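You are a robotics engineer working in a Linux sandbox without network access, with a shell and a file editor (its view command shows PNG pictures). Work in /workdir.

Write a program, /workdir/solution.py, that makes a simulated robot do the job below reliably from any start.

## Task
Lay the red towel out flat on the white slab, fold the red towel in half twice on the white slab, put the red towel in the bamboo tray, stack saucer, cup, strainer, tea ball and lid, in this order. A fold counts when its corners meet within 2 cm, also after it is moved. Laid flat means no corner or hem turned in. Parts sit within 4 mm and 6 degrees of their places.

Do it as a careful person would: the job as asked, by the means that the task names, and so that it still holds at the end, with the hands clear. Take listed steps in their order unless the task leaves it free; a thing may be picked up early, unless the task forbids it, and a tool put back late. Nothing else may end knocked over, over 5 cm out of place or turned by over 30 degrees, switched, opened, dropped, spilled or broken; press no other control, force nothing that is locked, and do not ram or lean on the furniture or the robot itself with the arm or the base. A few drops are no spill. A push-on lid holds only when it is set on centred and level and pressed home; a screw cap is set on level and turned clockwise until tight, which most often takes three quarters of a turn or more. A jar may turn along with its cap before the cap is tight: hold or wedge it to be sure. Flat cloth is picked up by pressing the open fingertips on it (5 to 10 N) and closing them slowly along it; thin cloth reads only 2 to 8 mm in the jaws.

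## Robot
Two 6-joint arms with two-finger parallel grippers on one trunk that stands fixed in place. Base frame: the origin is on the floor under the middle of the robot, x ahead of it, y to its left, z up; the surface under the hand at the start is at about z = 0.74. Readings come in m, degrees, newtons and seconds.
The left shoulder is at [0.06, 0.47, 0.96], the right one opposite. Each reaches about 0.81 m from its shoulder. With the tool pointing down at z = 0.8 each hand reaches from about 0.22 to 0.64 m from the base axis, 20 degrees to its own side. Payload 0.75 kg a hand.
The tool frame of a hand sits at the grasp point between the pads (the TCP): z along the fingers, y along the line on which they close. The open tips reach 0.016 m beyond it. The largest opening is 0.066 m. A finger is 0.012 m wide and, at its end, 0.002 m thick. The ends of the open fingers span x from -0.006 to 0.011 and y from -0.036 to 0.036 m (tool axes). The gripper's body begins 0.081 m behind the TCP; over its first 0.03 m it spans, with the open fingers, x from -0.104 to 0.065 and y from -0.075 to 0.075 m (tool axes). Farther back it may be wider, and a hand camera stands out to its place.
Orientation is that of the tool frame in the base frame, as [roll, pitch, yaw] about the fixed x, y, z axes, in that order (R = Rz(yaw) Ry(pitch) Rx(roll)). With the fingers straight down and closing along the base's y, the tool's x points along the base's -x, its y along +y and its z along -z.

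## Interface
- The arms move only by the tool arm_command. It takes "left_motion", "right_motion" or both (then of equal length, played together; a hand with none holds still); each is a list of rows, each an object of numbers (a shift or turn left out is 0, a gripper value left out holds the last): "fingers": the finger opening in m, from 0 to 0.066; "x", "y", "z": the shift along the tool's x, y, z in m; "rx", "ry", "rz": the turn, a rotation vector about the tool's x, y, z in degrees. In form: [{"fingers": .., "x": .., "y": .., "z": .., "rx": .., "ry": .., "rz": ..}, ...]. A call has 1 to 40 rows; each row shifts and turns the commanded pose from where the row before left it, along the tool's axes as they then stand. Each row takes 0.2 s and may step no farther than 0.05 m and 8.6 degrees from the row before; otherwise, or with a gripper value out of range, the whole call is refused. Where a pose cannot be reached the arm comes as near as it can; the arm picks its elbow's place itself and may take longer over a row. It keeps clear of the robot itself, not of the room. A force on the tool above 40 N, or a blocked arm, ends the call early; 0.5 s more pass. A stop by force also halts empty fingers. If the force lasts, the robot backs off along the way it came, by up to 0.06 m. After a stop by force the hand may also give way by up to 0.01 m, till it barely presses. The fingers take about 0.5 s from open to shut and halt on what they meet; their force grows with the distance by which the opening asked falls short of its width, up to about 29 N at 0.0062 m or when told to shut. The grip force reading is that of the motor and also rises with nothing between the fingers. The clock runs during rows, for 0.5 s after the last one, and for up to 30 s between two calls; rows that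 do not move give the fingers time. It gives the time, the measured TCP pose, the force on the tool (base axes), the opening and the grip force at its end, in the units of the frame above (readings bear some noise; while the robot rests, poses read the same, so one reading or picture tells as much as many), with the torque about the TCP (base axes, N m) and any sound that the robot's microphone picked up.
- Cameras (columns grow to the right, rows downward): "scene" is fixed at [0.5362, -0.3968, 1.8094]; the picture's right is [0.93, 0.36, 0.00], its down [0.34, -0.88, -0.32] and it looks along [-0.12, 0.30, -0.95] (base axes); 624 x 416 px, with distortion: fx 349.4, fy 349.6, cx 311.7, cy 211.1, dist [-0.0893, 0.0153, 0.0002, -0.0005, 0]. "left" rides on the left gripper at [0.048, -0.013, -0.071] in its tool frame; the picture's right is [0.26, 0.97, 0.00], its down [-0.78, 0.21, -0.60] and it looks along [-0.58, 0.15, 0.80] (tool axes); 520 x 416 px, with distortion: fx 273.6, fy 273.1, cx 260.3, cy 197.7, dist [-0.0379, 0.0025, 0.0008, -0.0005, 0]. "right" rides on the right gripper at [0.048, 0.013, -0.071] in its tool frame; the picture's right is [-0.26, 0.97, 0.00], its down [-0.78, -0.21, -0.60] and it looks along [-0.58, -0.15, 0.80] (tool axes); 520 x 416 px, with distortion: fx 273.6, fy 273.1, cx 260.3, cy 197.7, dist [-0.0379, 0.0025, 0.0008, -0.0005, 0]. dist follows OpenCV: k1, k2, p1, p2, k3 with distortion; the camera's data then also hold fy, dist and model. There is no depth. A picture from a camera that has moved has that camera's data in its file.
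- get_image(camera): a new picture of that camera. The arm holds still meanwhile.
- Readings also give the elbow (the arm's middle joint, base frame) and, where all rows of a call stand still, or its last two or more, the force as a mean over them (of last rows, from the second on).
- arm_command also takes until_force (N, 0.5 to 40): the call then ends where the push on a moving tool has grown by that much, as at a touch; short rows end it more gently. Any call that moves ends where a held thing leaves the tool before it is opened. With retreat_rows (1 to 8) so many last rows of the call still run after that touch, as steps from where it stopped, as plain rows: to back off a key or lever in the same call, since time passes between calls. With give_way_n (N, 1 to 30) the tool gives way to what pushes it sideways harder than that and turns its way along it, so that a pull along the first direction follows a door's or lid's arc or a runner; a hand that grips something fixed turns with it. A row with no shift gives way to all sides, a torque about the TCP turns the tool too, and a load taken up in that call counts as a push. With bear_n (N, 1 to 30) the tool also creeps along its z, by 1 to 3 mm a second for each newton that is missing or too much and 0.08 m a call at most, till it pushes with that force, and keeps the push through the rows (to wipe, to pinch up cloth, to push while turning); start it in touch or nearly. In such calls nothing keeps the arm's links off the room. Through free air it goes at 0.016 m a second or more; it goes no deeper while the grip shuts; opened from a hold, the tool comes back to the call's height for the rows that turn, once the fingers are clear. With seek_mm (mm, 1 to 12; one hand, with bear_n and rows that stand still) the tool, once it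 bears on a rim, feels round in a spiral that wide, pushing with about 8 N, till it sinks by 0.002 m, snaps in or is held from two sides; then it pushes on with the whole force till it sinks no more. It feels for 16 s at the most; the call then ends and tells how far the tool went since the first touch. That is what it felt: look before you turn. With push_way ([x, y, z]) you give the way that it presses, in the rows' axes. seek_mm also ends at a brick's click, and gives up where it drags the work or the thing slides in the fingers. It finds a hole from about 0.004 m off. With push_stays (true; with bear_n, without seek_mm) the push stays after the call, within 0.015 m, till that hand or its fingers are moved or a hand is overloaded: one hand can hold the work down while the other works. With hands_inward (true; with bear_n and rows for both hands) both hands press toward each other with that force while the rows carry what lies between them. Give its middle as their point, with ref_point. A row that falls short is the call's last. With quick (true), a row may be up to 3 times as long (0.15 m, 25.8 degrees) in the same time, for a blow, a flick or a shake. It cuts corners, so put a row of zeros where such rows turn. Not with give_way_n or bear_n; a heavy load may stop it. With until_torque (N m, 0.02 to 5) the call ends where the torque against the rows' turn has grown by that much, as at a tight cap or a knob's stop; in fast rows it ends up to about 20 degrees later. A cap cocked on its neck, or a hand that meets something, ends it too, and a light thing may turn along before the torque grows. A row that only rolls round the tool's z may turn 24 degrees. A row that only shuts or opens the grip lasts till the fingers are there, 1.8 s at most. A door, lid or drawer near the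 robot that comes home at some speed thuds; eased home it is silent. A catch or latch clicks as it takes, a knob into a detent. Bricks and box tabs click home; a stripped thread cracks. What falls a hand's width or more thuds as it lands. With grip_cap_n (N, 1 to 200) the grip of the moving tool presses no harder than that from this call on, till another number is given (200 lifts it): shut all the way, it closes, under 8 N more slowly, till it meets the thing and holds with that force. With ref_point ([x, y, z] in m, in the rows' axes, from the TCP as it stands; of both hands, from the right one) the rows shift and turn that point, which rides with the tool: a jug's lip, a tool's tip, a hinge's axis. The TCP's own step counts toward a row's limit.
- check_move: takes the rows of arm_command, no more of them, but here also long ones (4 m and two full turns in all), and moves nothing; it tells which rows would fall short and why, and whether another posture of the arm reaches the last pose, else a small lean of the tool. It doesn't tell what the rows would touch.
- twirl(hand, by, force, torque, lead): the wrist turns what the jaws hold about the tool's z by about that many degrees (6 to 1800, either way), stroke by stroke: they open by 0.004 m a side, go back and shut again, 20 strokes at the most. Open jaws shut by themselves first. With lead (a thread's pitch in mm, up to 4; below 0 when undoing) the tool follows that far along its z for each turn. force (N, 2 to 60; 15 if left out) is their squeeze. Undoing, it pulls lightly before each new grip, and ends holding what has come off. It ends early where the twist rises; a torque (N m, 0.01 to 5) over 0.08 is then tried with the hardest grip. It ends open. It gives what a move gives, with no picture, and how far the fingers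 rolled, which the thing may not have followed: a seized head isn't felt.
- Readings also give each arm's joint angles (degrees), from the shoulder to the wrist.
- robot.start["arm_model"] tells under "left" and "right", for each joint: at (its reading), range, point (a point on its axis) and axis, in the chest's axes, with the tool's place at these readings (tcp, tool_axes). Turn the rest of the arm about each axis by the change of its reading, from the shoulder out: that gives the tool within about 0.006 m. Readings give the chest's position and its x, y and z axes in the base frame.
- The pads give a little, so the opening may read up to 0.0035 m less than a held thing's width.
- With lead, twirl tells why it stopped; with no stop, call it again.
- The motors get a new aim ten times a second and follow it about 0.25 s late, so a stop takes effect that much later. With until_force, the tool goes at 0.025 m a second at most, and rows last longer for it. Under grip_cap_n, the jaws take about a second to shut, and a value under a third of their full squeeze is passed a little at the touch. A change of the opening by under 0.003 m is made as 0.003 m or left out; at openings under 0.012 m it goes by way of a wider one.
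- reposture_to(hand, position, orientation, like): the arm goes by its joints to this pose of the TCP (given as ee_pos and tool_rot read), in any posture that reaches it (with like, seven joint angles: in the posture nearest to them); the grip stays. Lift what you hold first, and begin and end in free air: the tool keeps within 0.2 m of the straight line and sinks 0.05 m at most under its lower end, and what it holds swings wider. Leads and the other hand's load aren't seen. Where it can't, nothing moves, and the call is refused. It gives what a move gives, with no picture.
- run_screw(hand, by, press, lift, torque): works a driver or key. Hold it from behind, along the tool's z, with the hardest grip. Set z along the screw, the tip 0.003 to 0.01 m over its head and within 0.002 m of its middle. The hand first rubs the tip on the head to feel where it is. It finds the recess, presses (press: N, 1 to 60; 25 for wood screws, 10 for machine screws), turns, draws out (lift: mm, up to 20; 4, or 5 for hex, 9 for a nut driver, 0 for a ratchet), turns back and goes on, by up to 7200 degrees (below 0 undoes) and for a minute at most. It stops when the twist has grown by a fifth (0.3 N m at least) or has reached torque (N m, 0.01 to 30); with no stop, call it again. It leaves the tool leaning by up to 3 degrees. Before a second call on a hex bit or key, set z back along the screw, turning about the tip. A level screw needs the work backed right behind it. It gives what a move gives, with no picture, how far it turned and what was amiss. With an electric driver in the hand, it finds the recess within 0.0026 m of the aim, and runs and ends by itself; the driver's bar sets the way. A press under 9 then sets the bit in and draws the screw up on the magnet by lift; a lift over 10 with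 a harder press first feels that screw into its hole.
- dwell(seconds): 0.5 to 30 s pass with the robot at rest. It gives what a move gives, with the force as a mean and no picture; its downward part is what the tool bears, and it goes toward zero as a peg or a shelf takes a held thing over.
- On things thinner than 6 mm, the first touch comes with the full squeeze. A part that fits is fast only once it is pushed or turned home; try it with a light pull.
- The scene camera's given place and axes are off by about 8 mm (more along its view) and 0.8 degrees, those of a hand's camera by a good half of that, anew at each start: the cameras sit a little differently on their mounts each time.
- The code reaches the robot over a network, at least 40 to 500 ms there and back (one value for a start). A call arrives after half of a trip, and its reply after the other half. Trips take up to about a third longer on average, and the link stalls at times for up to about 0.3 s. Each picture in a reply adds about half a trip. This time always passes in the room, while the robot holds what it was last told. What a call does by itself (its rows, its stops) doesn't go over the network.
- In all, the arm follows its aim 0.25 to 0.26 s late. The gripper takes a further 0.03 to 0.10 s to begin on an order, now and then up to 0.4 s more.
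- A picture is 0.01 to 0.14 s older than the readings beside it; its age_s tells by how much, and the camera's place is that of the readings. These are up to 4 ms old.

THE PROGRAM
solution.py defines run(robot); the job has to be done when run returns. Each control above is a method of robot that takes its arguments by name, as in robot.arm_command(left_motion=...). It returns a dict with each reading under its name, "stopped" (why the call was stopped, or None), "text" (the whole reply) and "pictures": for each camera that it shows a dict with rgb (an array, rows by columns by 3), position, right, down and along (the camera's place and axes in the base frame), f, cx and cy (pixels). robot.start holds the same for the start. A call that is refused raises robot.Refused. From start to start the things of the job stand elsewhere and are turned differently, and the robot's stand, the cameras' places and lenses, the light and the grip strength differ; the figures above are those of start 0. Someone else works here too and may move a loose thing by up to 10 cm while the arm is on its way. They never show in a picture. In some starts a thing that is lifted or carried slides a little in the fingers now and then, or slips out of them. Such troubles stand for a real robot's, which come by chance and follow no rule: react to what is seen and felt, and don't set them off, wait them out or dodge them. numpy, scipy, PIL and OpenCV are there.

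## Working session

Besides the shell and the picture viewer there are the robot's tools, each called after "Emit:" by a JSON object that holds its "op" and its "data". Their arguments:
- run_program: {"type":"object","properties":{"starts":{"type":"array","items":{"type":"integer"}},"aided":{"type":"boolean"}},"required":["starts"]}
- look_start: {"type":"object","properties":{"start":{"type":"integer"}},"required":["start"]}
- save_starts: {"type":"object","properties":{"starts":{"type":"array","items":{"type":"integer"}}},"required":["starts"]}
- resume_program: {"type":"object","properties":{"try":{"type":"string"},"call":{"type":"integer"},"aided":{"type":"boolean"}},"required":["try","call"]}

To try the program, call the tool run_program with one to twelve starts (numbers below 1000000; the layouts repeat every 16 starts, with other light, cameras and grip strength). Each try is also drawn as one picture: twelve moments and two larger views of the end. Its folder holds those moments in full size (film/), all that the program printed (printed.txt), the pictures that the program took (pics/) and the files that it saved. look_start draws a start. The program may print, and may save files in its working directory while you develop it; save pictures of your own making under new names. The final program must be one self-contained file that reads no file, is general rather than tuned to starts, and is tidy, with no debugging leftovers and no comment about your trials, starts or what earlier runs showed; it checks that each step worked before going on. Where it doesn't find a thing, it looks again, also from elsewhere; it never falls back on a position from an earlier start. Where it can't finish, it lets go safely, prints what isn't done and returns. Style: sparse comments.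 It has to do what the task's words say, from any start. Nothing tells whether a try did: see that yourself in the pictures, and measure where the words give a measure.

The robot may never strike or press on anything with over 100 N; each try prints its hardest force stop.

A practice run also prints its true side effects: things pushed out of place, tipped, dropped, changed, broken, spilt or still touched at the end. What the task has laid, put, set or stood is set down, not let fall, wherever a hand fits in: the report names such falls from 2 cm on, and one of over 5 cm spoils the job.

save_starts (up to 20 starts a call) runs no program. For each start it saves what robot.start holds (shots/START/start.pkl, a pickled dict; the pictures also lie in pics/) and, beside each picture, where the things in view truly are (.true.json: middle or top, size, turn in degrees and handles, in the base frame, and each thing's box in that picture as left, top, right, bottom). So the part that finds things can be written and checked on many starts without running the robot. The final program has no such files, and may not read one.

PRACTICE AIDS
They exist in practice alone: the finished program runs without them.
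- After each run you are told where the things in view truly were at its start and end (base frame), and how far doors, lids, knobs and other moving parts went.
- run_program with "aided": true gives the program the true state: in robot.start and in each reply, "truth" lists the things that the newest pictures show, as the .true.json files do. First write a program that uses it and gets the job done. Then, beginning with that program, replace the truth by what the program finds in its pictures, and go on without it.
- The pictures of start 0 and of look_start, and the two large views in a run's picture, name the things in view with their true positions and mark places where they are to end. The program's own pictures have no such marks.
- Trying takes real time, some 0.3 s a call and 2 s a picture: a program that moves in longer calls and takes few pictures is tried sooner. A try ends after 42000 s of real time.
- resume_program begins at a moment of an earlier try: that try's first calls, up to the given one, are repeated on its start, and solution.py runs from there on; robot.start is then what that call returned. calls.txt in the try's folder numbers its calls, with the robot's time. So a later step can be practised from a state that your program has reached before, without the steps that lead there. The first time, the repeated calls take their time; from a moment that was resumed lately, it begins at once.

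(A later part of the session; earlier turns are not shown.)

```bash
cd /workdir && cat src/parts.py src/tea.py; cat src/e35.py
```

```text
# ---------------------------------------------------------------- seeing the tea things

BOARD_TOP = 0.01
ROUND = np.array([direction(a) for a in range(0, 360, 6)])


class Part:
    """A round thing. Its rings are (radius, height over the foot, thickness, side on which green lies: 1 inside, -1 outside, 0 any).

    grip is (width, height, how far the fingertips go past it, force); seat is the foot's height over that of the part it stands in."""

    def __init__(self, name, radius, height, rings, grip=None, base=None, seat=0.0):
        self.name, self.radius, self.height, self.rings = name, radius, height, np.array(rings)
        self.grip, self.base, self.seat = grip, base, seat
        self.foot, self.axis = None, UP


def tea_set():
    saucer = Part('saucer', 0.051, 0.0145, [(0.0504, 0.0145, 0.003, 1), (0.0272, 0.012, 0, 0)])
    cup = Part('cup', 0.031, 0.066, [(0.0273, 0.066, 0, -1), (0.031, 0.066, 0, 0)], (0.062, 0.06, 0.012, 22), saucer, 0.005)
    strainer = Part('strainer', 0.0314, 0.043, [(0.0314, 0.043, 0.002, 0), (0.0231, 0.043, 0, 0)], (0.0628, 0.042, 0.006, 12), cup, 0.0255)
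    ball = Part('tea ball', 0.013, 0.026, [(0.0123, 0.0113, 0, 0)], (0.026, 0.0113, 0.002, 6), strainer, 0.002)
    lid = Part('lid', 0.032, 0.033, [(0.0322, 0.01, 0.003, 0), (0.0083, 0.031, 0, 0)], (0.017, 0.024, 0.007, 22), strainer, 0.036)
    return saucer, cup, strainer, ball, lid


PARTS = SAUCER, CUP, STRAINER, BALL, LID = tea_set()


def greenness(rgb):
    r, g, b = np.moveaxis(rgb, -1, 0)
    return (g - np.maximum(r, b)) / (g + 0.1)


def likeness(top, part):
    """How much the surroundings of each point look like this part from above, and how much of them is seen."""
    def mean(image, inner, outer):
        r = np.hypot(*np.mgrid[-32:33, -32:33]) * top.step
        kernel = ((r >= inner) & (r <= outer)).astype(np.float32)
        total, area = (cv2.filter2D((m * top.seen).astype(np.float32), -1, kernel / kernel.sum(), borderType=cv2.BORDER_CONSTANT) for m in (image, 1))
        return np.maximum(total, 0) / np.maximum(area, 0.2)

    rgb = cv2.GaussianBlur(top.rgb, (0, 0), 0.6)
    green, light = np.clip(greenness(rgb) / 0.1, 0, 1), rgb.max(2)
    grey = np.clip((0.25 - np.ptp(rgb, axis=2) / (light + 0.05)) / 0.1, 0, 1)
    slopes = [cv2.Sobel(np.log(rgb + 0.1), -1, *k) for k in ((1, 0), (0, 1))]
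    edge = np.clip(np.sqrt(np.sum(np.square(slopes), (0, 3))) / 1.2, 0, 1)
    r = part.radius
    if part is CUP:
        score = mean(green, 0.027, 0.031) * mean((1 - green) * np.clip(light / 0.4, 0, 1), 0, 0.024)
    elif part is STRAINER:
        score = mean(grey, 0, r - 0.002) * mean(edge, r - 0.002, r + 0.002) * (1 - 0.8 * mean(edge, r + 0.007, r + 0.012)) * mean(edge, 0.012, 0.025) ** 0.5
    elif part is BALL:
        brown = np.clip(((rgb[..., 0] - rgb[..., 2]) / (light + 0.05) - 0.12) / 0.12, 0, 1) * (1 - green)
        score = mean(brown, 0, r - 0.002) * mean(edge, r - 0.002, r + 0.002) ** 0.5 * (1 - mean(np.clip(light / 0.8, 0, 1), r + 0.003, r + 0.012)) \
            * (1 - 0.7 * mean(brown, r + 0.003, r + 0.012))
    else:
        score = mean(green, 0, r - 0.002) - mean(green, r + 0.003, r + 0.01)
    return score, mean(1, 0, r) * cv2.blur(top.seen.astype(np.float32), (int(2 * r / top.step),) * 2) ** 2


def spot(views, part, centre, feet, taken=(), half=0.3):
    """The likeliest place of this part's foot, clear of the taken (place, radius), and its score."""
    best = (None, 0.0)
    for z in feet:
        tops = [Top(v, at(centre, z + part.rings[0, 1]), half, 0.002) for v in views]
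        scores, weights = np.array([likeness(top, part) for top in tops]).swapaxes(0, 1)
        score = (scores * weights).sum(0) / (weights.sum(0) + 0.1)
        places = tops[0].places(np.stack(np.meshgrid(*[np.arange(len(score))] * 2), -1))
        for p, r in taken:
            score[np.linalg.norm(places[..., :2] - p[:2], axis=2) < 0.8 * (r + part.radius)] = 0
        if score.max() > best[1]:
            best = (at(places.reshape(-1, 3)[score.argmax()], z), float(score.max()))
    return best


def upright(axis):
    """The least turn that takes z to axis."""
    normal = np.cross(UP, axis)
    return turned(unit(normal) * np.arctan2(np.linalg.norm(normal), axis[2]))


def ring_pixels(view, part, foot, axis, wider=0.0):
    """Where the rings show, for one foot or many."""
    toward = view.p - np.reshape(foot, (-1, 3)).mean(0)
    if part is BALL:
        return view.pixels((foot + part.rings[0, 1] * UP)[..., None, :] + (part.rings[0, 0] + wider) * ROUND @ upright(unit(toward - part.rings[0, 1] * UP)).T)
    out = ROUND @ upright(axis).T
    points = [(r + wider) * out + (z - thick * (out @ toward > r))[:, None] * axis for r, z, thick, _ in part.rings]
    return view.pixels(foot[..., None, :] + np.concatenate(points))


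def fit_rings(views, part, foot, axis=UP, reach=0.012, rise=0.003, lean=1.0):
    """Foot and axis for which the rings lie on edges, and the share of them that does (nan if they are out of sight).

    reach, rise and lean (degrees) tell how far off the first guess may be."""
    kinds = np.repeat(part.rings[:, 3], 60)

    def pose(z):
        return foot + z[:3] * [reach, reach, rise], turned(upright(axis) @ [*z[3:] * np.radians(lean), 0]) @ axis

    def strength(image, pixels, normals):
        step = sample(image, pixels - normals) - sample(image, pixels + normals)
        return np.where(kinds, np.maximum(2 * kinds * step[..., 3], 0), np.linalg.norm(step[..., :3], axis=-1))

    def normals_at(view, z):
        pixels = ring_pixels(view, part, *pose(z))
        along = (np.roll(pixels.reshape(-1, 60, 2), 1, 1) - np.roll(pixels.reshape(-1, 60, 2), -1, 1)).reshape(-1, 2)
        normals = along[:, ::-1] * [1, -1] / (np.linalg.norm(along, axis=1)[:, None] + 1e-9)
        return pixels, normals * np.sign(np.sum(normals * (ring_pixels(view, part, *pose(z), 0.001) - pixels), 1))[:, None]

    def shown(view, pixels):
        return view.within(pixels, 3) & (sample(view.clear, pixels) > 0)

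    images = []
    for view in views:
        rgb = cv2.GaussianBlur(view.rgb.astype(np.float32), (0, 0), 1.2) / view.white
        images.append(np.dstack([np.log(rgb + 0.1), greenness(rgb)]))
    pixel = min(np.linalg.norm(foot + part.height * UP - v.p) / v.f for v in views)
    steps = np.linspace(-1, 1, 2 * int(reach / pixel / 2) + 3)
    grid = np.array([(x, y, 0) for x in steps for y in steps])
    votes = np.zeros(len(grid))
    for view, image in zip(views, images):
        pixels = ring_pixels(view, part, foot + grid * reach, axis)
        votes += (np.sqrt(np.minimum(strength(image, pixels, 2 * normals_at(view, np.zeros(5))[1]), 0.8)) * shown(view, pixels)).sum(1)
    z = np.r_[grid[votes.argmax()], 0, 0]
    for gate in (8, 5, 4) if part is BALL else (8, 5, 3, 2):
        found = []
        for view, image in zip(views, images):
            pixels, normals = normals_at(view, z)
            offsets = np.arange(-gate, gate + 0.1, 0.5)
            profile = strength(image, pixels + offsets[:, None, None] * normals, normals)
            k = np.clip(np.argmax(profile * (1 - 0.4 * (offsets[:, None] / gate) ** 2), 0), 1, len(offsets) - 2)
            before, peak, after = (profile[k + d, np.arange(len(k))] for d in (-1, 0, 1))
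            shift = np.clip(0.5 * (before - after) / np.minimum(before - 2 * peak + after, -1e-6), -2, 2)
            edges = pixels + (offsets[k] + 0.5 * shift)[:, None] * normals
            seen = shown(view, pixels + gate * normals) & shown(view, pixels - gate * normals)
            found.append((view, edges, normals, seen, seen & (peak > 0.05) & (np.abs(shift) < 2)))

        def misses(z):
            return np.concatenate([np.sum((ring_pixels(view, part, *pose(z)) - edges) * normals, 1)[keep] for view, edges, normals, _, keep in found])

        if sum(f[3][:60].sum() for f in found) < 12:
            return foot, axis, np.nan
        if not any(f[4].any() for f in found):
            return foot, axis, 0.0
        z = robust_fit(misses, z, max(gate / 3, 1.0), 3)
    on = [keep & (np.abs(np.sum((ring_pixels(view, part, *pose(z)) - edges) * normals, 1)) < 0.65 * gate) for view, edges, normals, _, keep in found]
    seen = np.sum([f[3] for f in found], 0).reshape(-1, 60).sum(1)
    weights = np.array([3, 1])[:len(seen)]
    return *pose(z), float(np.sum(on, 0).reshape(-1, 60).sum(1) @ weights / (seen @ weights))


def measure(views, part, guess, levels, reach=0.012):
    """Foot, axis and support of a part near guess: level at one of these heights, the likeliest first, or leaning on something."""
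    fits = [(*fit[:2], fit[2] - 0.04 * (k > 0)) for k, z in enumerate(levels) for fit in [fit_rings(views, part, at(guess, z), UP, reach, 0.0004, 0.4)]]
    if part is not BALL and not any(fit[2] > (0.85 if part is LID else 0.7) for fit in fits):
        axes = [UP] + [turned(0.3 * direction(a)) @ UP for a in range(0, 360, 60)]
        fits += [(*fit[:2], fit[2] - 0.1) for axis in axes for fit in [fit_rings(views, part, guess + 0.003 * UP, axis, reach, 0.005, 8.0)]]
    return max(fits, key=lambda fit: np.nan_to_num(fit[2]))


def on_board(view, foot):
    top = Top(view, foot, 0.035, 0.002)
    r, _, b = np.moveaxis(top.rgb, -1, 0)
    ring = foot + np.concatenate([0.022 * ROUND, 0.03 * ROUND])
    return top.value((r < 0.6) & (r - b < 0.2 * r + 0.01) & top.seen, ring).sum() > 0.4 * top.value(top.seen, ring).sum()


def ball_in(view, floor):
    """The tea ball's foot on the strainer's floor, or None."""
    top = Top(view, floor + BALL.rings[0, 1] * UP, 0.025, 0.0005)
    r, _, b = np.moveaxis(cv2.GaussianBlur(top.rgb, (0, 0), 1.5), -1, 0)
    brown = (r - b) / (r + 0.05)
    if top.value(brown, floor + 0.003 * ROUND).mean() < 0.065:
        return None
    spots = floor + np.concatenate([k * ROUND for k in np.arange(0, 0.008, 0.0005)])
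    inner, outer = (top.value(brown, spots[:, None] + k * ROUND) for k in (0.012, 0.0145))
    return spots[np.argmax(np.sqrt(np.maximum(inner - outer, 0)).mean(1))]


# ---------------------------------------------------------------- stacking the tea things

OVERVIEWS = [(0.25, 0.3, 0), (0.42, 0.24, 0), (0.4, 0.42, -30), (0.27, 0.16, 0), (0.5, 0.36, 0), (0.28, 0.44, 0)]
STAND = (0.185, 0.095)      # front of the robot's platform, and its top over the table


def hide(view, points):
    pixels = view.pixels(points)
    pixels = pixels[pixels[:, 0] > -1e3]
    if len(pixels) > 2:
        cv2.fillConvexPoly(view.clear, cv2.convexHull(pixels.round().astype(np.int32)), 0)


def look_past(rig, h):
    """A view with the fingers masked as they stand, and with them what they hold, which is measured anew."""
    view = rig.look(h)
    tip, R = h.pose
    ends = np.array([[(x, y, z) for x in xs for y in (-0.001, thick)] for xs, thick, z in (((-0.007, 0.007), 0.003, 0.001), ((-0.028, 0.024), 0.034, -0.07))])
    view.clear[:] = 1
    for side in (-1, 1):
        hide(view, tip + (np.linspace(*ends, 15).reshape(-1, 3) + [0, h.gap / 2, 0]) * [1, side, 1] @ R.T)
    if h.load:
        part, foot, axis = h.load[0], tip + R @ h.load[1], R @ h.load[2]
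        if part is not BALL:
            fits = [fit_rings([view], part, foot, axis, *doubt) for doubt in ((0.004, 0.0015, 0.2), (0.01, 0.004, 8.0))]
            fit = fits[int(np.nan_to_num(fits[1][2]) > np.nan_to_num(fits[0][2]) + 0.15)]
            if np.linalg.norm(fit[0] - foot) > 0.0025 or fit is fits[1] or not fit[2] > 0.55: print('   in hand', ((fit[0] - foot) * 1000).round(1), np.degrees(fit[1] - axis).round(1), np.round([f[2] for f in fits], 2), h.gap, off_truth(rig, part, *fit[:2])) #D
            if fit[2] > 0.5:
                foot, axis = fit[:2]
                h.load = (part, R.T @ (foot - tip), R.T @ axis)
        hide(view, np.concatenate([foot + z * axis + (part.radius + 0.001) * ROUND @ upright(axis).T for z in (0, part.rings[0, 1])]))
    return view


def room(rig, h, tip, R, gap, but):
    """Least distance from the hand in this pose to the tea things, the table and the robot's platform."""
    centres, radii = h.balls(tip, R, gap)
    gaps = [np.hypot(np.maximum(centres[:, 0] - STAND[0], 0), np.maximum(centres[:, 2] - rig.table - STAND[1], 0)) - radii,
            (centres[:, 2] - radii - rig.table - BOARD_TOP)[radii > 0.012]]
    for part in PARTS:
        if part.foot is not None and part not in but:
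            aside = np.linalg.norm(centres[:, :2] - part.foot[:2], axis=1) - part.radius
            gaps.append(np.hypot(np.maximum(aside, 0), np.maximum(centres[:, 2] - part.foot[2] - part.height, 0)) - radii)
    return float(np.concatenate(gaps).min())


def under(part):
    return [part] + (under(part.base) if part.base else [])


def seat_of(part):
    return at(part.base.foot, SAUCER.foot[2] + sum(p.seat for p in under(part)))


def gripping(part, foot, axis, yaw, tilt):
    R = upright(axis) @ tool(yaw, tilt)
    return foot + part.grip[1] * axis + part.grip[2] * R[:, 2], R


def opening(part):
    return min(OPEN, part.grip[0] + 0.02)


def plan_grip(rig, h, part):
    """Yaw and tilt of the grip, and the yaw at the stack, that leave the most room and are nearest to upright."""
    def best_yaw(foot, axis, tilt, but):
        ways = []
        for off in range(-90, 91, 15):
            tip, R = gripping(part, foot, axis, h.bearing(foot) + off, tilt)
            poses = [tip, tip + 0.03 * UP + 0.02 * R[:, 0], tip + 0.06 * UP]
            if all(h.reaches(p, R, 1.5) for p in poses):
                free = min(room(rig, h, p, R, opening(part), but) for p in poses)
                ways.append((min(free, 0.012) + min(free, 0.002) * 4 - 4e-5 * abs(off), h.bearing(foot) + off))
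        return max(ways, default=(-1, 0))

    plans = []
    for tilt in range(-9, 50, 3):
        (a, yaw), (b, yaw_there) = best_yaw(part.foot, part.axis, tilt, under(part) if stacked(part, 0.03) else [part]), best_yaw(seat_of(part), UP, tilt, under(part))
        plans.append((a + b - 2e-4 * abs(tilt), yaw, tilt, yaw_there))
    if max(plans)[0] < 0:
        raise Trouble(f'the {part.name} cannot be gripped where it is')
    return max(plans)[1:]


def stacked(part, within):
    return part.base is not None and part.base.foot is not None and dist(part.foot, part.base.foot) < within


def seated(part, within):
    return stacked(part, within) and part.axis[2] > np.cos(np.radians(5)) and abs(part.foot[2] - seat_of(part)[2]) < 0.0035


def has(h, part):
    return -0.0055 < h.gap - part.grip[0] < 0.0025


def move(rig, h, path, **options):
    """Raises Slip if the hand loses its load on the way."""
    for _ in range(2):
        played = rig.go({h: path}, **options)
        if h.load and not has(h, h.load[0]):
            raise Slip
        if played or not h.load:
            break
        path = path[-2:]


def travel(rig, h, tip, R):
    """Up, across over all the tea things, and down."""
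    now, R_now = h.goal
    gap, hanging = (None, np.linalg.norm(h.load[1])) if h.load else (OPEN, 0.0)
    height = max([p.foot[2] + p.height for p in PARTS if p.foot is not None] + [rig.table + 0.08]) + hanging + 0.03
    if dist(now, tip) < 0.04 and np.linalg.norm(turn_between(R_now, R)) < 0.3:
        move(rig, h, [(tip, R, gap)], step=0.02, rest=1)
    else:
        move(rig, h, [(at(now, max(now[2], height)), None, gap), (at(tip, max(tip[2], height)), R), (tip, R)], step=0.025, rest=1)


def likeliest(rig, views, part, centre, half, in_turn=True):
    """The part's foot: on the table or the board, clear of the others, or in its seat if that is ready."""
    taken = [(p.foot, p.radius) for p in PARTS if p.foot is not None and p is not part]
    found = [spot(views, part, centre, (rig.table, rig.table + BOARD_TOP), taken, half)]
    if in_turn and part.base:
        foot, score = spot(views, part, seat_of(part), [seat_of(part)[2]], (), 0.07)
        found += [(foot, score)] * (foot is not None and dist(foot, seat_of(part)) < 0.025)
    if in_turn: print('   spot', part.name, found) #D
    return max(found, key=lambda f: f[1])[0]


def search(rig, h, parts, views=3):
    """Finds these parts in pictures from above."""
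    seen = []
    for x, y, yaw in OVERVIEWS[:views]:
        travel(rig, h, np.array([x, y, rig.table + 0.3]), tool(yaw))
        seen.append(look_past(rig, h))
    for part in parts:
        part.foot, part.axis = None, UP
    for part in sorted(parts, key=[SAUCER, CUP, LID, STRAINER, BALL].index):
        part.foot = likeliest(rig, seen, part, (0.5, 0.3), 0.34, len(parts) == 1)


def inspect(rig, h, part, R=None):
    """A close look at the part where it was last seen. Gives the view if it is there, and updates its pose."""
    for again in range(2):
        inside = part is BALL and stacked(part, 0.02)
        top = part.foot + (STRAINER.height if inside else part.height) * UP
        R = h.lean(top + 0.05 * UP) if R is None else R
        if h.load:
            tip = top + R @ [0.025, 0.08, -0.12]
        else:
            tip = top + R @ ([0.03, 0, -0.12] if part is SAUCER else [0, 0, -0.085] if inside else [0.012, 0, -0.07])
        travel(rig, h, at(tip, max(tip[2], rig.table + 0.18 * bool(h.load))), R)
        view = look_past(rig, h)
        if inside:
            part.foot = ball_in(view, seat_of(part))
            if part.foot is not None: print('   ball', ((part.foot - seat_of(part)) * 1000).round(1), off_truth(rig, part, part.foot, UP)) #D
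            return None if part.foot is None else view
        levels = [seat_of(part)[2]] if stacked(part, 0.012) else sorted([rig.table, rig.table + BOARD_TOP], key=lambda z: abs(z - part.foot[2]))
        if part is BALL:
            levels = [rig.table + BOARD_TOP * on_board(view, part.foot)]
        foot, axis, support = measure([view], part, part.foot, levels[:1] if h.load and not again else levels)
        if not support > 0.75 or stacked(part, 0.02): print('   see', part.name, foot, 'tilt %.0f support %.2f' % (np.degrees(np.arccos(axis[2])), support), off_truth(rig, part, foot, axis)) #D
        if support > 0.58:
            if not (h.load and dist(foot, part.foot) < 0.003):
                part.foot, part.axis = foot, axis
            return view
        guess = likeliest(rig, [view], part, part.foot, 0.15)
        if guess is None or dist(guess, part.foot) < 0.005:
            return None
        part.foot, part.axis = guess, UP


def locate(rig, h, part, R=None):
    for views in (0, 3, 6):
        if views:
            search(rig, h, [part], views)
        view = part.foot is not None and inspect(rig, h, part, R)
        if view:
            return view
    raise Trouble(f'the {part.name} was not found')


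def pick(rig, h, part):
    """Grips and lifts the part, and gives the yaw for the hand at the stack; None if it has to be tried again."""
    yaw, tilt, yaw_there = plan_grip(rig, h, part)
    tip, R = gripping(part, part.foot, part.axis, yaw, tilt)
    wide = part.grip[0] > 0.05
    back = 0.02 * wide * unit(R[:, 0] - R[:, 0] @ part.axis * part.axis)
    travel(rig, h, tip + back + (part.height - part.grip[1] + part.grip[2] + 0.02) * part.axis, R)
    foot, _, support = fit_rings([look_past(rig, h)], part, part.foot, part.axis, 0.006, 0.0004, 0.4)
    if not support > 0.5:
        print('   above', ((foot - part.foot) * 1000).round(1), round(support, 2)) #D
        return None
    tip = gripping(part, foot, part.axis, yaw, tilt)[0]
    rig.go({h: [(None, None, opening(part)), (tip + back, R)]}, step=0.008)
    if wide:
        rig.settle([h], 0.001, 4, 0.002)
        rig.go({h: (tip, R)}, step=0.006)
    rig.settle([h], 0.0015, 5, 0.001 if part is BALL else 0.002)
    e = h.tip - tip #D
    rig.fingers([h], 0, grip_cap_n=part.grip[3])
    print('   at grip', (e * 1000).round(1), 'tilt', tilt, 'gap', h.gap, rig.last[h.name + '_grip_force']) #D
    if not has(h, part):
        rig.fingers([h], opening(part))
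        rig.go({h: (h.goal[0] + 0.05 * UP,)}, step=0.012)
        return None
    tip, R = h.pose
    pad = R.T @ (foot + part.grip[1] * part.axis - tip) * [1, 0, 1]
    h.load = (part, pad - part.grip[1] * R.T @ part.axis, R.T @ part.axis)
    move(rig, h, [(h.goal[0] + 0.03 * UP,)], step=0.01)
    part.foot = None
    return yaw_there


def holding(h, target, yaw):
    """The pose that holds the load level with its foot at target."""
    level = upright(h.goal[1] @ h.load[2]).T @ h.goal[1]
    R = about_z(np.radians(yaw + 90 - heading(level[:, 1]))) @ level
    return target - R @ h.load[1], R


def place(rig, h, yaw, bias):
    """Lets the held part go just over its seat."""
    part = h.load[0]
    base, mouth = part.base, part.base.height - part.seat

    def over(height):
        return holding(h, seat_of(part) + bias + height * UP, yaw)

    for k in range(4):
        known = base.foot
        if k or dist(h.tip, known) > 0.015:
            locate(rig, h, base, over(0)[1])
        if dist(base.foot, known) > 0.003:
            print('   base moved', ((base.foot - known) * 1000).round(1)) #D
            yaw = yaw + h.bearing(base.foot) - h.bearing(known)
            for p in under(base)[1:]:
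                p.foot = p.foot + at(base.foot - known, 0)
        travel(rig, h, *over(mouth + 0.012))
        foot, _, support = fit_rings([look_past(rig, h)], SAUCER, SAUCER.foot, UP, 0.004, 0.0004, 0.4)
        print('   low', ((foot - SAUCER.foot) * 1000).round(1), round(support, 2)) #D
        if not support < 0.15:
            break
        move(rig, h, [(h.goal[0] + 0.04 * UP,)])
    move(rig, h, [over(mouth + 0.004)], step=0.006)
    rig.settle([h], 0.001, 5, 0.002)
    tip, R = over(0.003)
    rim = seat_of(part)[2] + mouth
    tip[2] = {BALL: rim - 0.0125, STRAINER: rim + 0.002 + 0.006 * abs(R[2, 0])}.get(part, tip[2])
    move(rig, h, [(tip, R)], step=0.006)
    rig.settle([h], 0.0008 if part is CUP else 0.0012, 8, 0.002)
    print('   down', ((h.tip - over(0)[0]) * 1000).round(1), h.force) #D
    rig.look(h, 'down') #D
    rig.fingers([h], min(OPEN, part.grip[0] + (0.0025 if part is BALL else 0.012)))
    if part is BALL:
        rig.fingers([h], 0.02)
    h.load, part.foot, part.axis = None, seat_of(part), UP
    rig.go({h: (tip + 0.04 * UP,)}, step=0.008)


def rest_ball(rig, h, spot):
    """Sets the tea ball down in the open, where it rocks onto its flat side. So it lands in the strainer without a leap."""
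    travel(rig, h, *holding(h, spot + 0.02 * UP, h.bearing(spot)))
    move(rig, h, [holding(h, spot + 0.001 * UP, h.bearing(spot))], step=0.006)
    rig.settle([h], 0.003, 4, 0.001)
    rig.fingers([h], 0.04)
    h.load, BALL.foot = None, spot
    rig.go({h: (h.goal[0] + 0.04 * UP,)}, step=0.01)


def stack(rig):
    h = rig.left
    search(rig, h, PARTS)
    locate(rig, h, SAUCER)
    vacant = []
    for part in PARTS[1:]:
        print(part.name, rig.last['clock']) #D
        inward = at(SAUCER.foot - part.base.foot, 0)
        bias = unit(inward) * min(np.linalg.norm(inward), 0.001) * (part is STRAINER)
        for k in range(8):
            view = locate(rig, h, part)
            if part is CUP and stacked(CUP, 0.02):
                foot, _, support = fit_rings([view], SAUCER, SAUCER.foot, UP, 0.005, 0.0004, 0.4)
                SAUCER.foot = foot if support > 0.5 else SAUCER.foot
                print('   cup off', ((CUP.foot - SAUCER.foot) * 1000).round(1), round(support, 2)) #D
                bias = bias - 0.7 * at(CUP.foot - SAUCER.foot, 0) * seated(CUP, 0.004)
            if seated(part, {CUP: 0.0016 if k < 3 else 0.0033, BALL: 0.012}.get(part, 0.004)):
                break
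            vacant += [part.foot] * (part in (CUP, STRAINER))
            try:
                yaw = pick(rig, h, part)
                spots = [p for p in vacant if all(q.foot is None or dist(p, q.foot) > q.radius + 0.04 for q in PARTS)]
                if yaw is not None and part is BALL and spots:
                    vacant = []
                    rest_ball(rig, h, min(spots, key=lambda p: dist(p, h.shoulder)))
                elif yaw is not None:
                    place(rig, h, yaw, bias)
            except Slip:
                print('   SLIP', h.gap, h.tip) #D
                h.load, part.foot, part.axis = None, seat_of(part) if dist(h.tip, seat_of(part)) < 0.02 else None, UP
        else:
            raise Trouble(f'the {part.name} is not in its place')

def job(rig):
    survey(rig); park(rig, [rig.right])
    stack(rig); park(rig); rig.look(None, 'end'); tea_report(rig)
```

```bash
cd /workdir && python3 sum.py 157 | cut -c1-330; grep -n "sheet\|short\|HEM\|corner" runs/157_start4/mine.txt | cut -c1-150 | head -50
```

```text
== 0 H45 taut403(0:22,2:22) H45 taut431(0:21,2:27) taut316(3:4,2:27) 78 S2 86 S3 85 S6 89 S1 93 S1 95 S2 97 k3:- S3 95 k3:- <X flatten/smooth 386>
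   <TROUBLE the towel did not come out neatly folded>
== 1 H43 taut403(3:24,1:22) H45 taut430(3:15,1:21) taut315(3:15,2:13) 87 S6 91 S2 100 k1:12 S1 99 k1:8 100 100 <FLAT 1.0 0.751 316.6> <CHECK False [[18, 19, 17, 18], [6, 7, 6, 5]]> FOLD(33 30) <X first_fold/folded 349>
   <TROUBLE the towel did not come out neatly folded>
== 2 H45 taut431(2:11,0:27) miss taut305(2:10,3:28) 85 S6 93 S1 97 97 97 <FLAT 0.97 0.756 255.7> <CHECK False [[20, 20, 21, 20], [8, 10, 12, 14]]> FOLD(31 33) <X first_fold/folded 287>
   H35 taut297(2:30,0:115) H40 taut430(2:30,0:18) taut320(2:27,3:8) 81 S6 86 S1 97 99 99 <FLAT 0.99 0.748 525.5> <CHECK False [[19, 19, 21, 20], [8, 10, 9, 10]]> FOLD(35 32) <X first_fold/folded 558>
   <TROUBLE the towel did not come out neatly folded>
== 3 H45 taut426(0:11,2:45) taut306(3:21,2:44) 98 S2 98 S3 97 k3:- S3 96 100 100 <FLAT 1.0 0.75 248.3> <CHECK True [[12, 11, 11, 11], [5, 7, 6, 5]]> FOLD(34 46) <X first_fold/folded 280>
   miss H30 H45 taut431(3:24,1:14) taut331(0:8,1:14) 82 S6 90 S2 95 S6 96 S2 97 98 98 <FLAT 0.98 0.75 571.3> <CHECK False [[16, 19, 19, 17], [1, 6, 5, 5]]> FOLD(30 32) <X first_fold/folded 603>
   <TROUBLE the towel did not come out neatly folded>
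== 4 H45 taut429(2:16,0:11) taut322(2:16,3:27) 79 S6 <!! hands 11 mm apart 169.6> <!! hands 12 mm apart 177.4> 90 S1 93 S1 95 S4 97 S0 96 S4 97 S1 97 S1 98 S0 96 S1 98 <X flatten/smooth 392>
   <TROUBLE the towel did not come out neatly folded>
== 5 H45 taut425(0:28,2:12) taut320(3:17,2:12) 61 <X flatten/smooth 185>
   H45 taut397(0:20,2:6) H37 taut419(0:20,2:5) taut321(3:29,2:6) 64 <X flatten/smooth 361>
   <TROUBLE the towel did not come out neatly folded>
== 6 H38 taut421(0:24,2:50) taut235(0:24,3:16) 74 <X flatten/smooth 187>
   H38 taut379(0:34,2:29) H45 taut434(0:35,2:30) taut330(0:34,1:17) 93 S0 91 S0 94 <X flatten/smooth 448>
   <TROUBLE the towel did not come out neatly folded>
== 7 H45 <SLIP [(0> <X flatten/take_diagonal/trail/draw 92>
   H45 taut432(0:22,2:29) taut333(3:20,2:30) 81 S6 <!! hands 6 mm apart 233.9> <!! hands 9 mm apart 238.9> <!! hands 12 mm apart 240.8> <!! hands 6 mm apart 242.1> 89 S1 97 k1:7 98 98 <FLAT 0.98 0.75 323.7> <CHECK False [[16, 19, 17, 19], [4, 4, 8, 7]]> FOLD(27 32) <X first_fold/folded 363>
   <TROUBLE the towel did not come out neatly folded>
== 8 H41 taut430(0:18,2:11) taut341(0:19,1:22) 79 S1 84 S6 90 S1 92 S0 <X Trouble('the left hand does not reach0.56/smooth/sweep_out/sweep/pose/ease 254>
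   H45 taut424(0:23,2:18) taut304(3:14,2:15) 81 S6 81 S6 83 S1 86 S6 91 S2 99 k1:8 S1 98 100 100 <FLAT 1.0 0.752 587.8> <CHECK False [[15, 17, 15, 17], [8, 8, 8, 10]]> FOLD(30 34) <X first_fold/folded 630>
   <TROUBLE the towel did not come out neatly folded>
== 9 miss H44 taut437(0:10,2:17) taut343(3:17,2:17) 99 k1:9 100 98 <FLAT 0.98 0.752 232.7> <CHECK False [[19, 21, 19, 15], [5, 8, 8, 8]]> FOLD(37 36) <X first_fold/folded 268>
   miss H23 H37 taut364(0:25,1:71) H45 taut436(0:24,2:26) taut338(0:24,1:5) 87 S6 97 k0:- S0 98 k0:- S0 97 S1 98 k0:- S0 97 k0:10 <X flatten/smooth 588>
   <TROUBLE the towel did not come out neatly folded>
== 10 H38 taut362(1:107,0:8) H45 taut405(2:20,0:8) taut344(2:21,3:12) 75 S6 80 S6 83 S1 93 S2 98 98 97 <FLAT 0.97 0.753 376.2> <CHECK False [[17, 20, 19, 17], [6, 8, 8, 7]]> FOLD(37 30) <X first_fold/folded 413>
   <TROUBLE the towel did not come out neatly folded>
== 11 H35 taut400(0:20,2:27) H45 taut437(0:29,2:27) taut338(0:29,1:18) 87 S6 92 S2 99 k0:- k2:10 S0 97 k0:- k2:13 S2 99 k0:- S0 98 k0:- <X flatten/smooth 343>
   <TROUBLE the towel did not come out neatly folded>
8:   sheet 0.219 yaw 41 [122. 101.  84. 112.] [ 97. 293.  60. 285.] [33.  7. 26. 22.] [ 95. 264.] 197
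19:   sheet 0.817 yaw 9 [102.  79.  90.  92.] [67. 37. 28.  2.] [19.  6.  2. 20.] [35. 31.] 238
21:   sheet 0.781 yaw -3 [99. 73. 92. 66.] [71. 39. 38.  9.] [21. 10.  7. 13.] [40. 36.] 233
22:  HEM 6
27:   sheet 0.921 yaw -9 [105. 106.  94.  91.] [20. 46.  2.  6.] [19. 15.  2. 21.] [ 5. 33.] 264
28:  HEM 1
31:   sheet 0.951 yaw -8 [104.  49.  86.  91.] [27.  5.  0.  4.] [36.  6.  3. 17.] [ 3. 23.] 271
32:  HEM 1
35:   sheet 0.969 yaw -7 [104.  61.  84.  93.] [18.  1. -1.  6.] [28.  6.  3. 12.] [ 1. 18.] 272
37:   sheet 0.956 yaw -7 [102.  47.  84.  89.] [21. 10. -1.  2.] [29. 10.  2. 18.] [ 2. 21.] 270
38:  HEM 4
41:   sheet 0.987 yaw -6 [101.  76.  89.  94.] [ 9. -1.  2.  3.] [20.  6.  2.  7.] [2. 9.] 271
42:  HEM 0
45:   sheet 0.980 yaw -7 [99. 75. 95. 87.] [7. 1. 5. 3.] [19.  8.  3.  4.] [ 3. 10.] 270
46:   corner 0 (0.2, array([0.3, 0.2, 0. , 0. , 0.3]), 'T c1 3')
47:   corner 2 (0.5, array([0.2, 0.3, 0. , 0. , 0.3]), 'T c3 3')
48:   corner 1 (1.4, array([1.1, 0.3, 0.1, 0.9, 0.3]), 'T c2 3')
49:   corner 3 (1.2, array([0.5, 0.4, 0.1, 0.3, 0.4]), 'T c0 5')
50:   short [ 8. -3. -3.  2.]
51:  HEM 4
54:   sheet 0.995 yaw -6 [98. 78. 86. 87.] [10. -0. -2.  2.] [20.  5.  3.  4.] [1. 7.] 273
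56:   sheet 0.991 yaw -7 [100.  81.  90.  93.] [13. 11. -3. -3.] [23.  7.  2. 11.] [-1. 12.] 273
57:  HEM 1
60:   sheet 0.994 yaw -7 [103.  71.  81.  85.] [ 7.  7. -5.  2.] [19.  7.  4.  5.] [0. 7.] 272
61:   corner 0 (0.5, array([0.3, 0.1, 0. , 0. , 0.3]), 'T c1 3')
62:   corner 2 (0.6, array([0.1, 0.4, 0. , 0. , 0.3]), 'T c3 2')
63:   corner 1 (2.0, array([0. , 0.3, 0.1, 0.3, 0.4]), 'T c2 12')
64:   corner 3 (1.2, array([0.2, 0.2, 0.1, 0.3, 0.3]), 'T c0 3')
65:   short [ 8. 11. -7.  0.]
66:  HEM 1
69:   sheet 0.999 yaw -6 [99. 73. 92. 89.] [ 6.  1. -3.  2.] [20.  5.  2.  4.] [-0.  6.] 273
70:   corner 0 (0.2, array([0.3, 0.2, 0. , 0. , 0.3]), 'T c1 3')
71:   corner 2 (0.4, array([0.1, 0.6, 0. , 0. , 0.3]), 'T c3 4')
72:   corner 1 (0.6, array([0.6, 0.6, 0. , 0.7, 0.4]), 'T c2 7')
73:   corner 3 (0.9, array([0.1, 0.2, 0. , 0.2, 0.3]), 'T c0 3')
74:   short [ 7.  2. -6.  2.]
75:  HEM 0
78:   sheet 0.988 yaw -7 [99. 71. 91. 84.] [ 7.  6.  3. -2.] [18.  4.  4.  4.] [2. 8.] 270
79:   corner 0 (0.2, array([0.1, 0.1, 0. , 0.1, 0.3]), 'T c1 3')
80:   corner 2 (0.5, array([0.2, 0.5, 0. , 0. , 0.3]), 'T c3 4')
81:   corner 1 (1.1, array([0.5, 0.6, 0. , 0.8, 0.4]), 'T c2 7')
82:   corner 3 (1.9, array([0.4, 0.3, 0.1, 0.5, 0.4]), 'T c0 6')
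83:   short [ 6.  4. -4.  1.]
84:  HEM 1
87:   sheet 1.005 yaw -6 [101.  67.  92.  90.] [ 7.  2.  0. -0.] [18.  6.  3.  4.] [-1.  4.] 273
88:   corner 0 (0.4, array([0.2, 0.2, 0. , 0.1, 0.3]), 'T c1 3')
89:   corner 2 (0.5, array([0. , 0.4, 0. , 0. , 0.4]), 'T c3 2')
90:   corner 1 (0.5, array([0.5, 0.7, 0. , 0.8, 0.4]), 'T c2 8')
91:   corner 3 (1.0, array([0.2, 0.3, 0. , 0.3, 0.3]), 'T c0 4')
92:   short [ 6.  2. -7. -1.]
```

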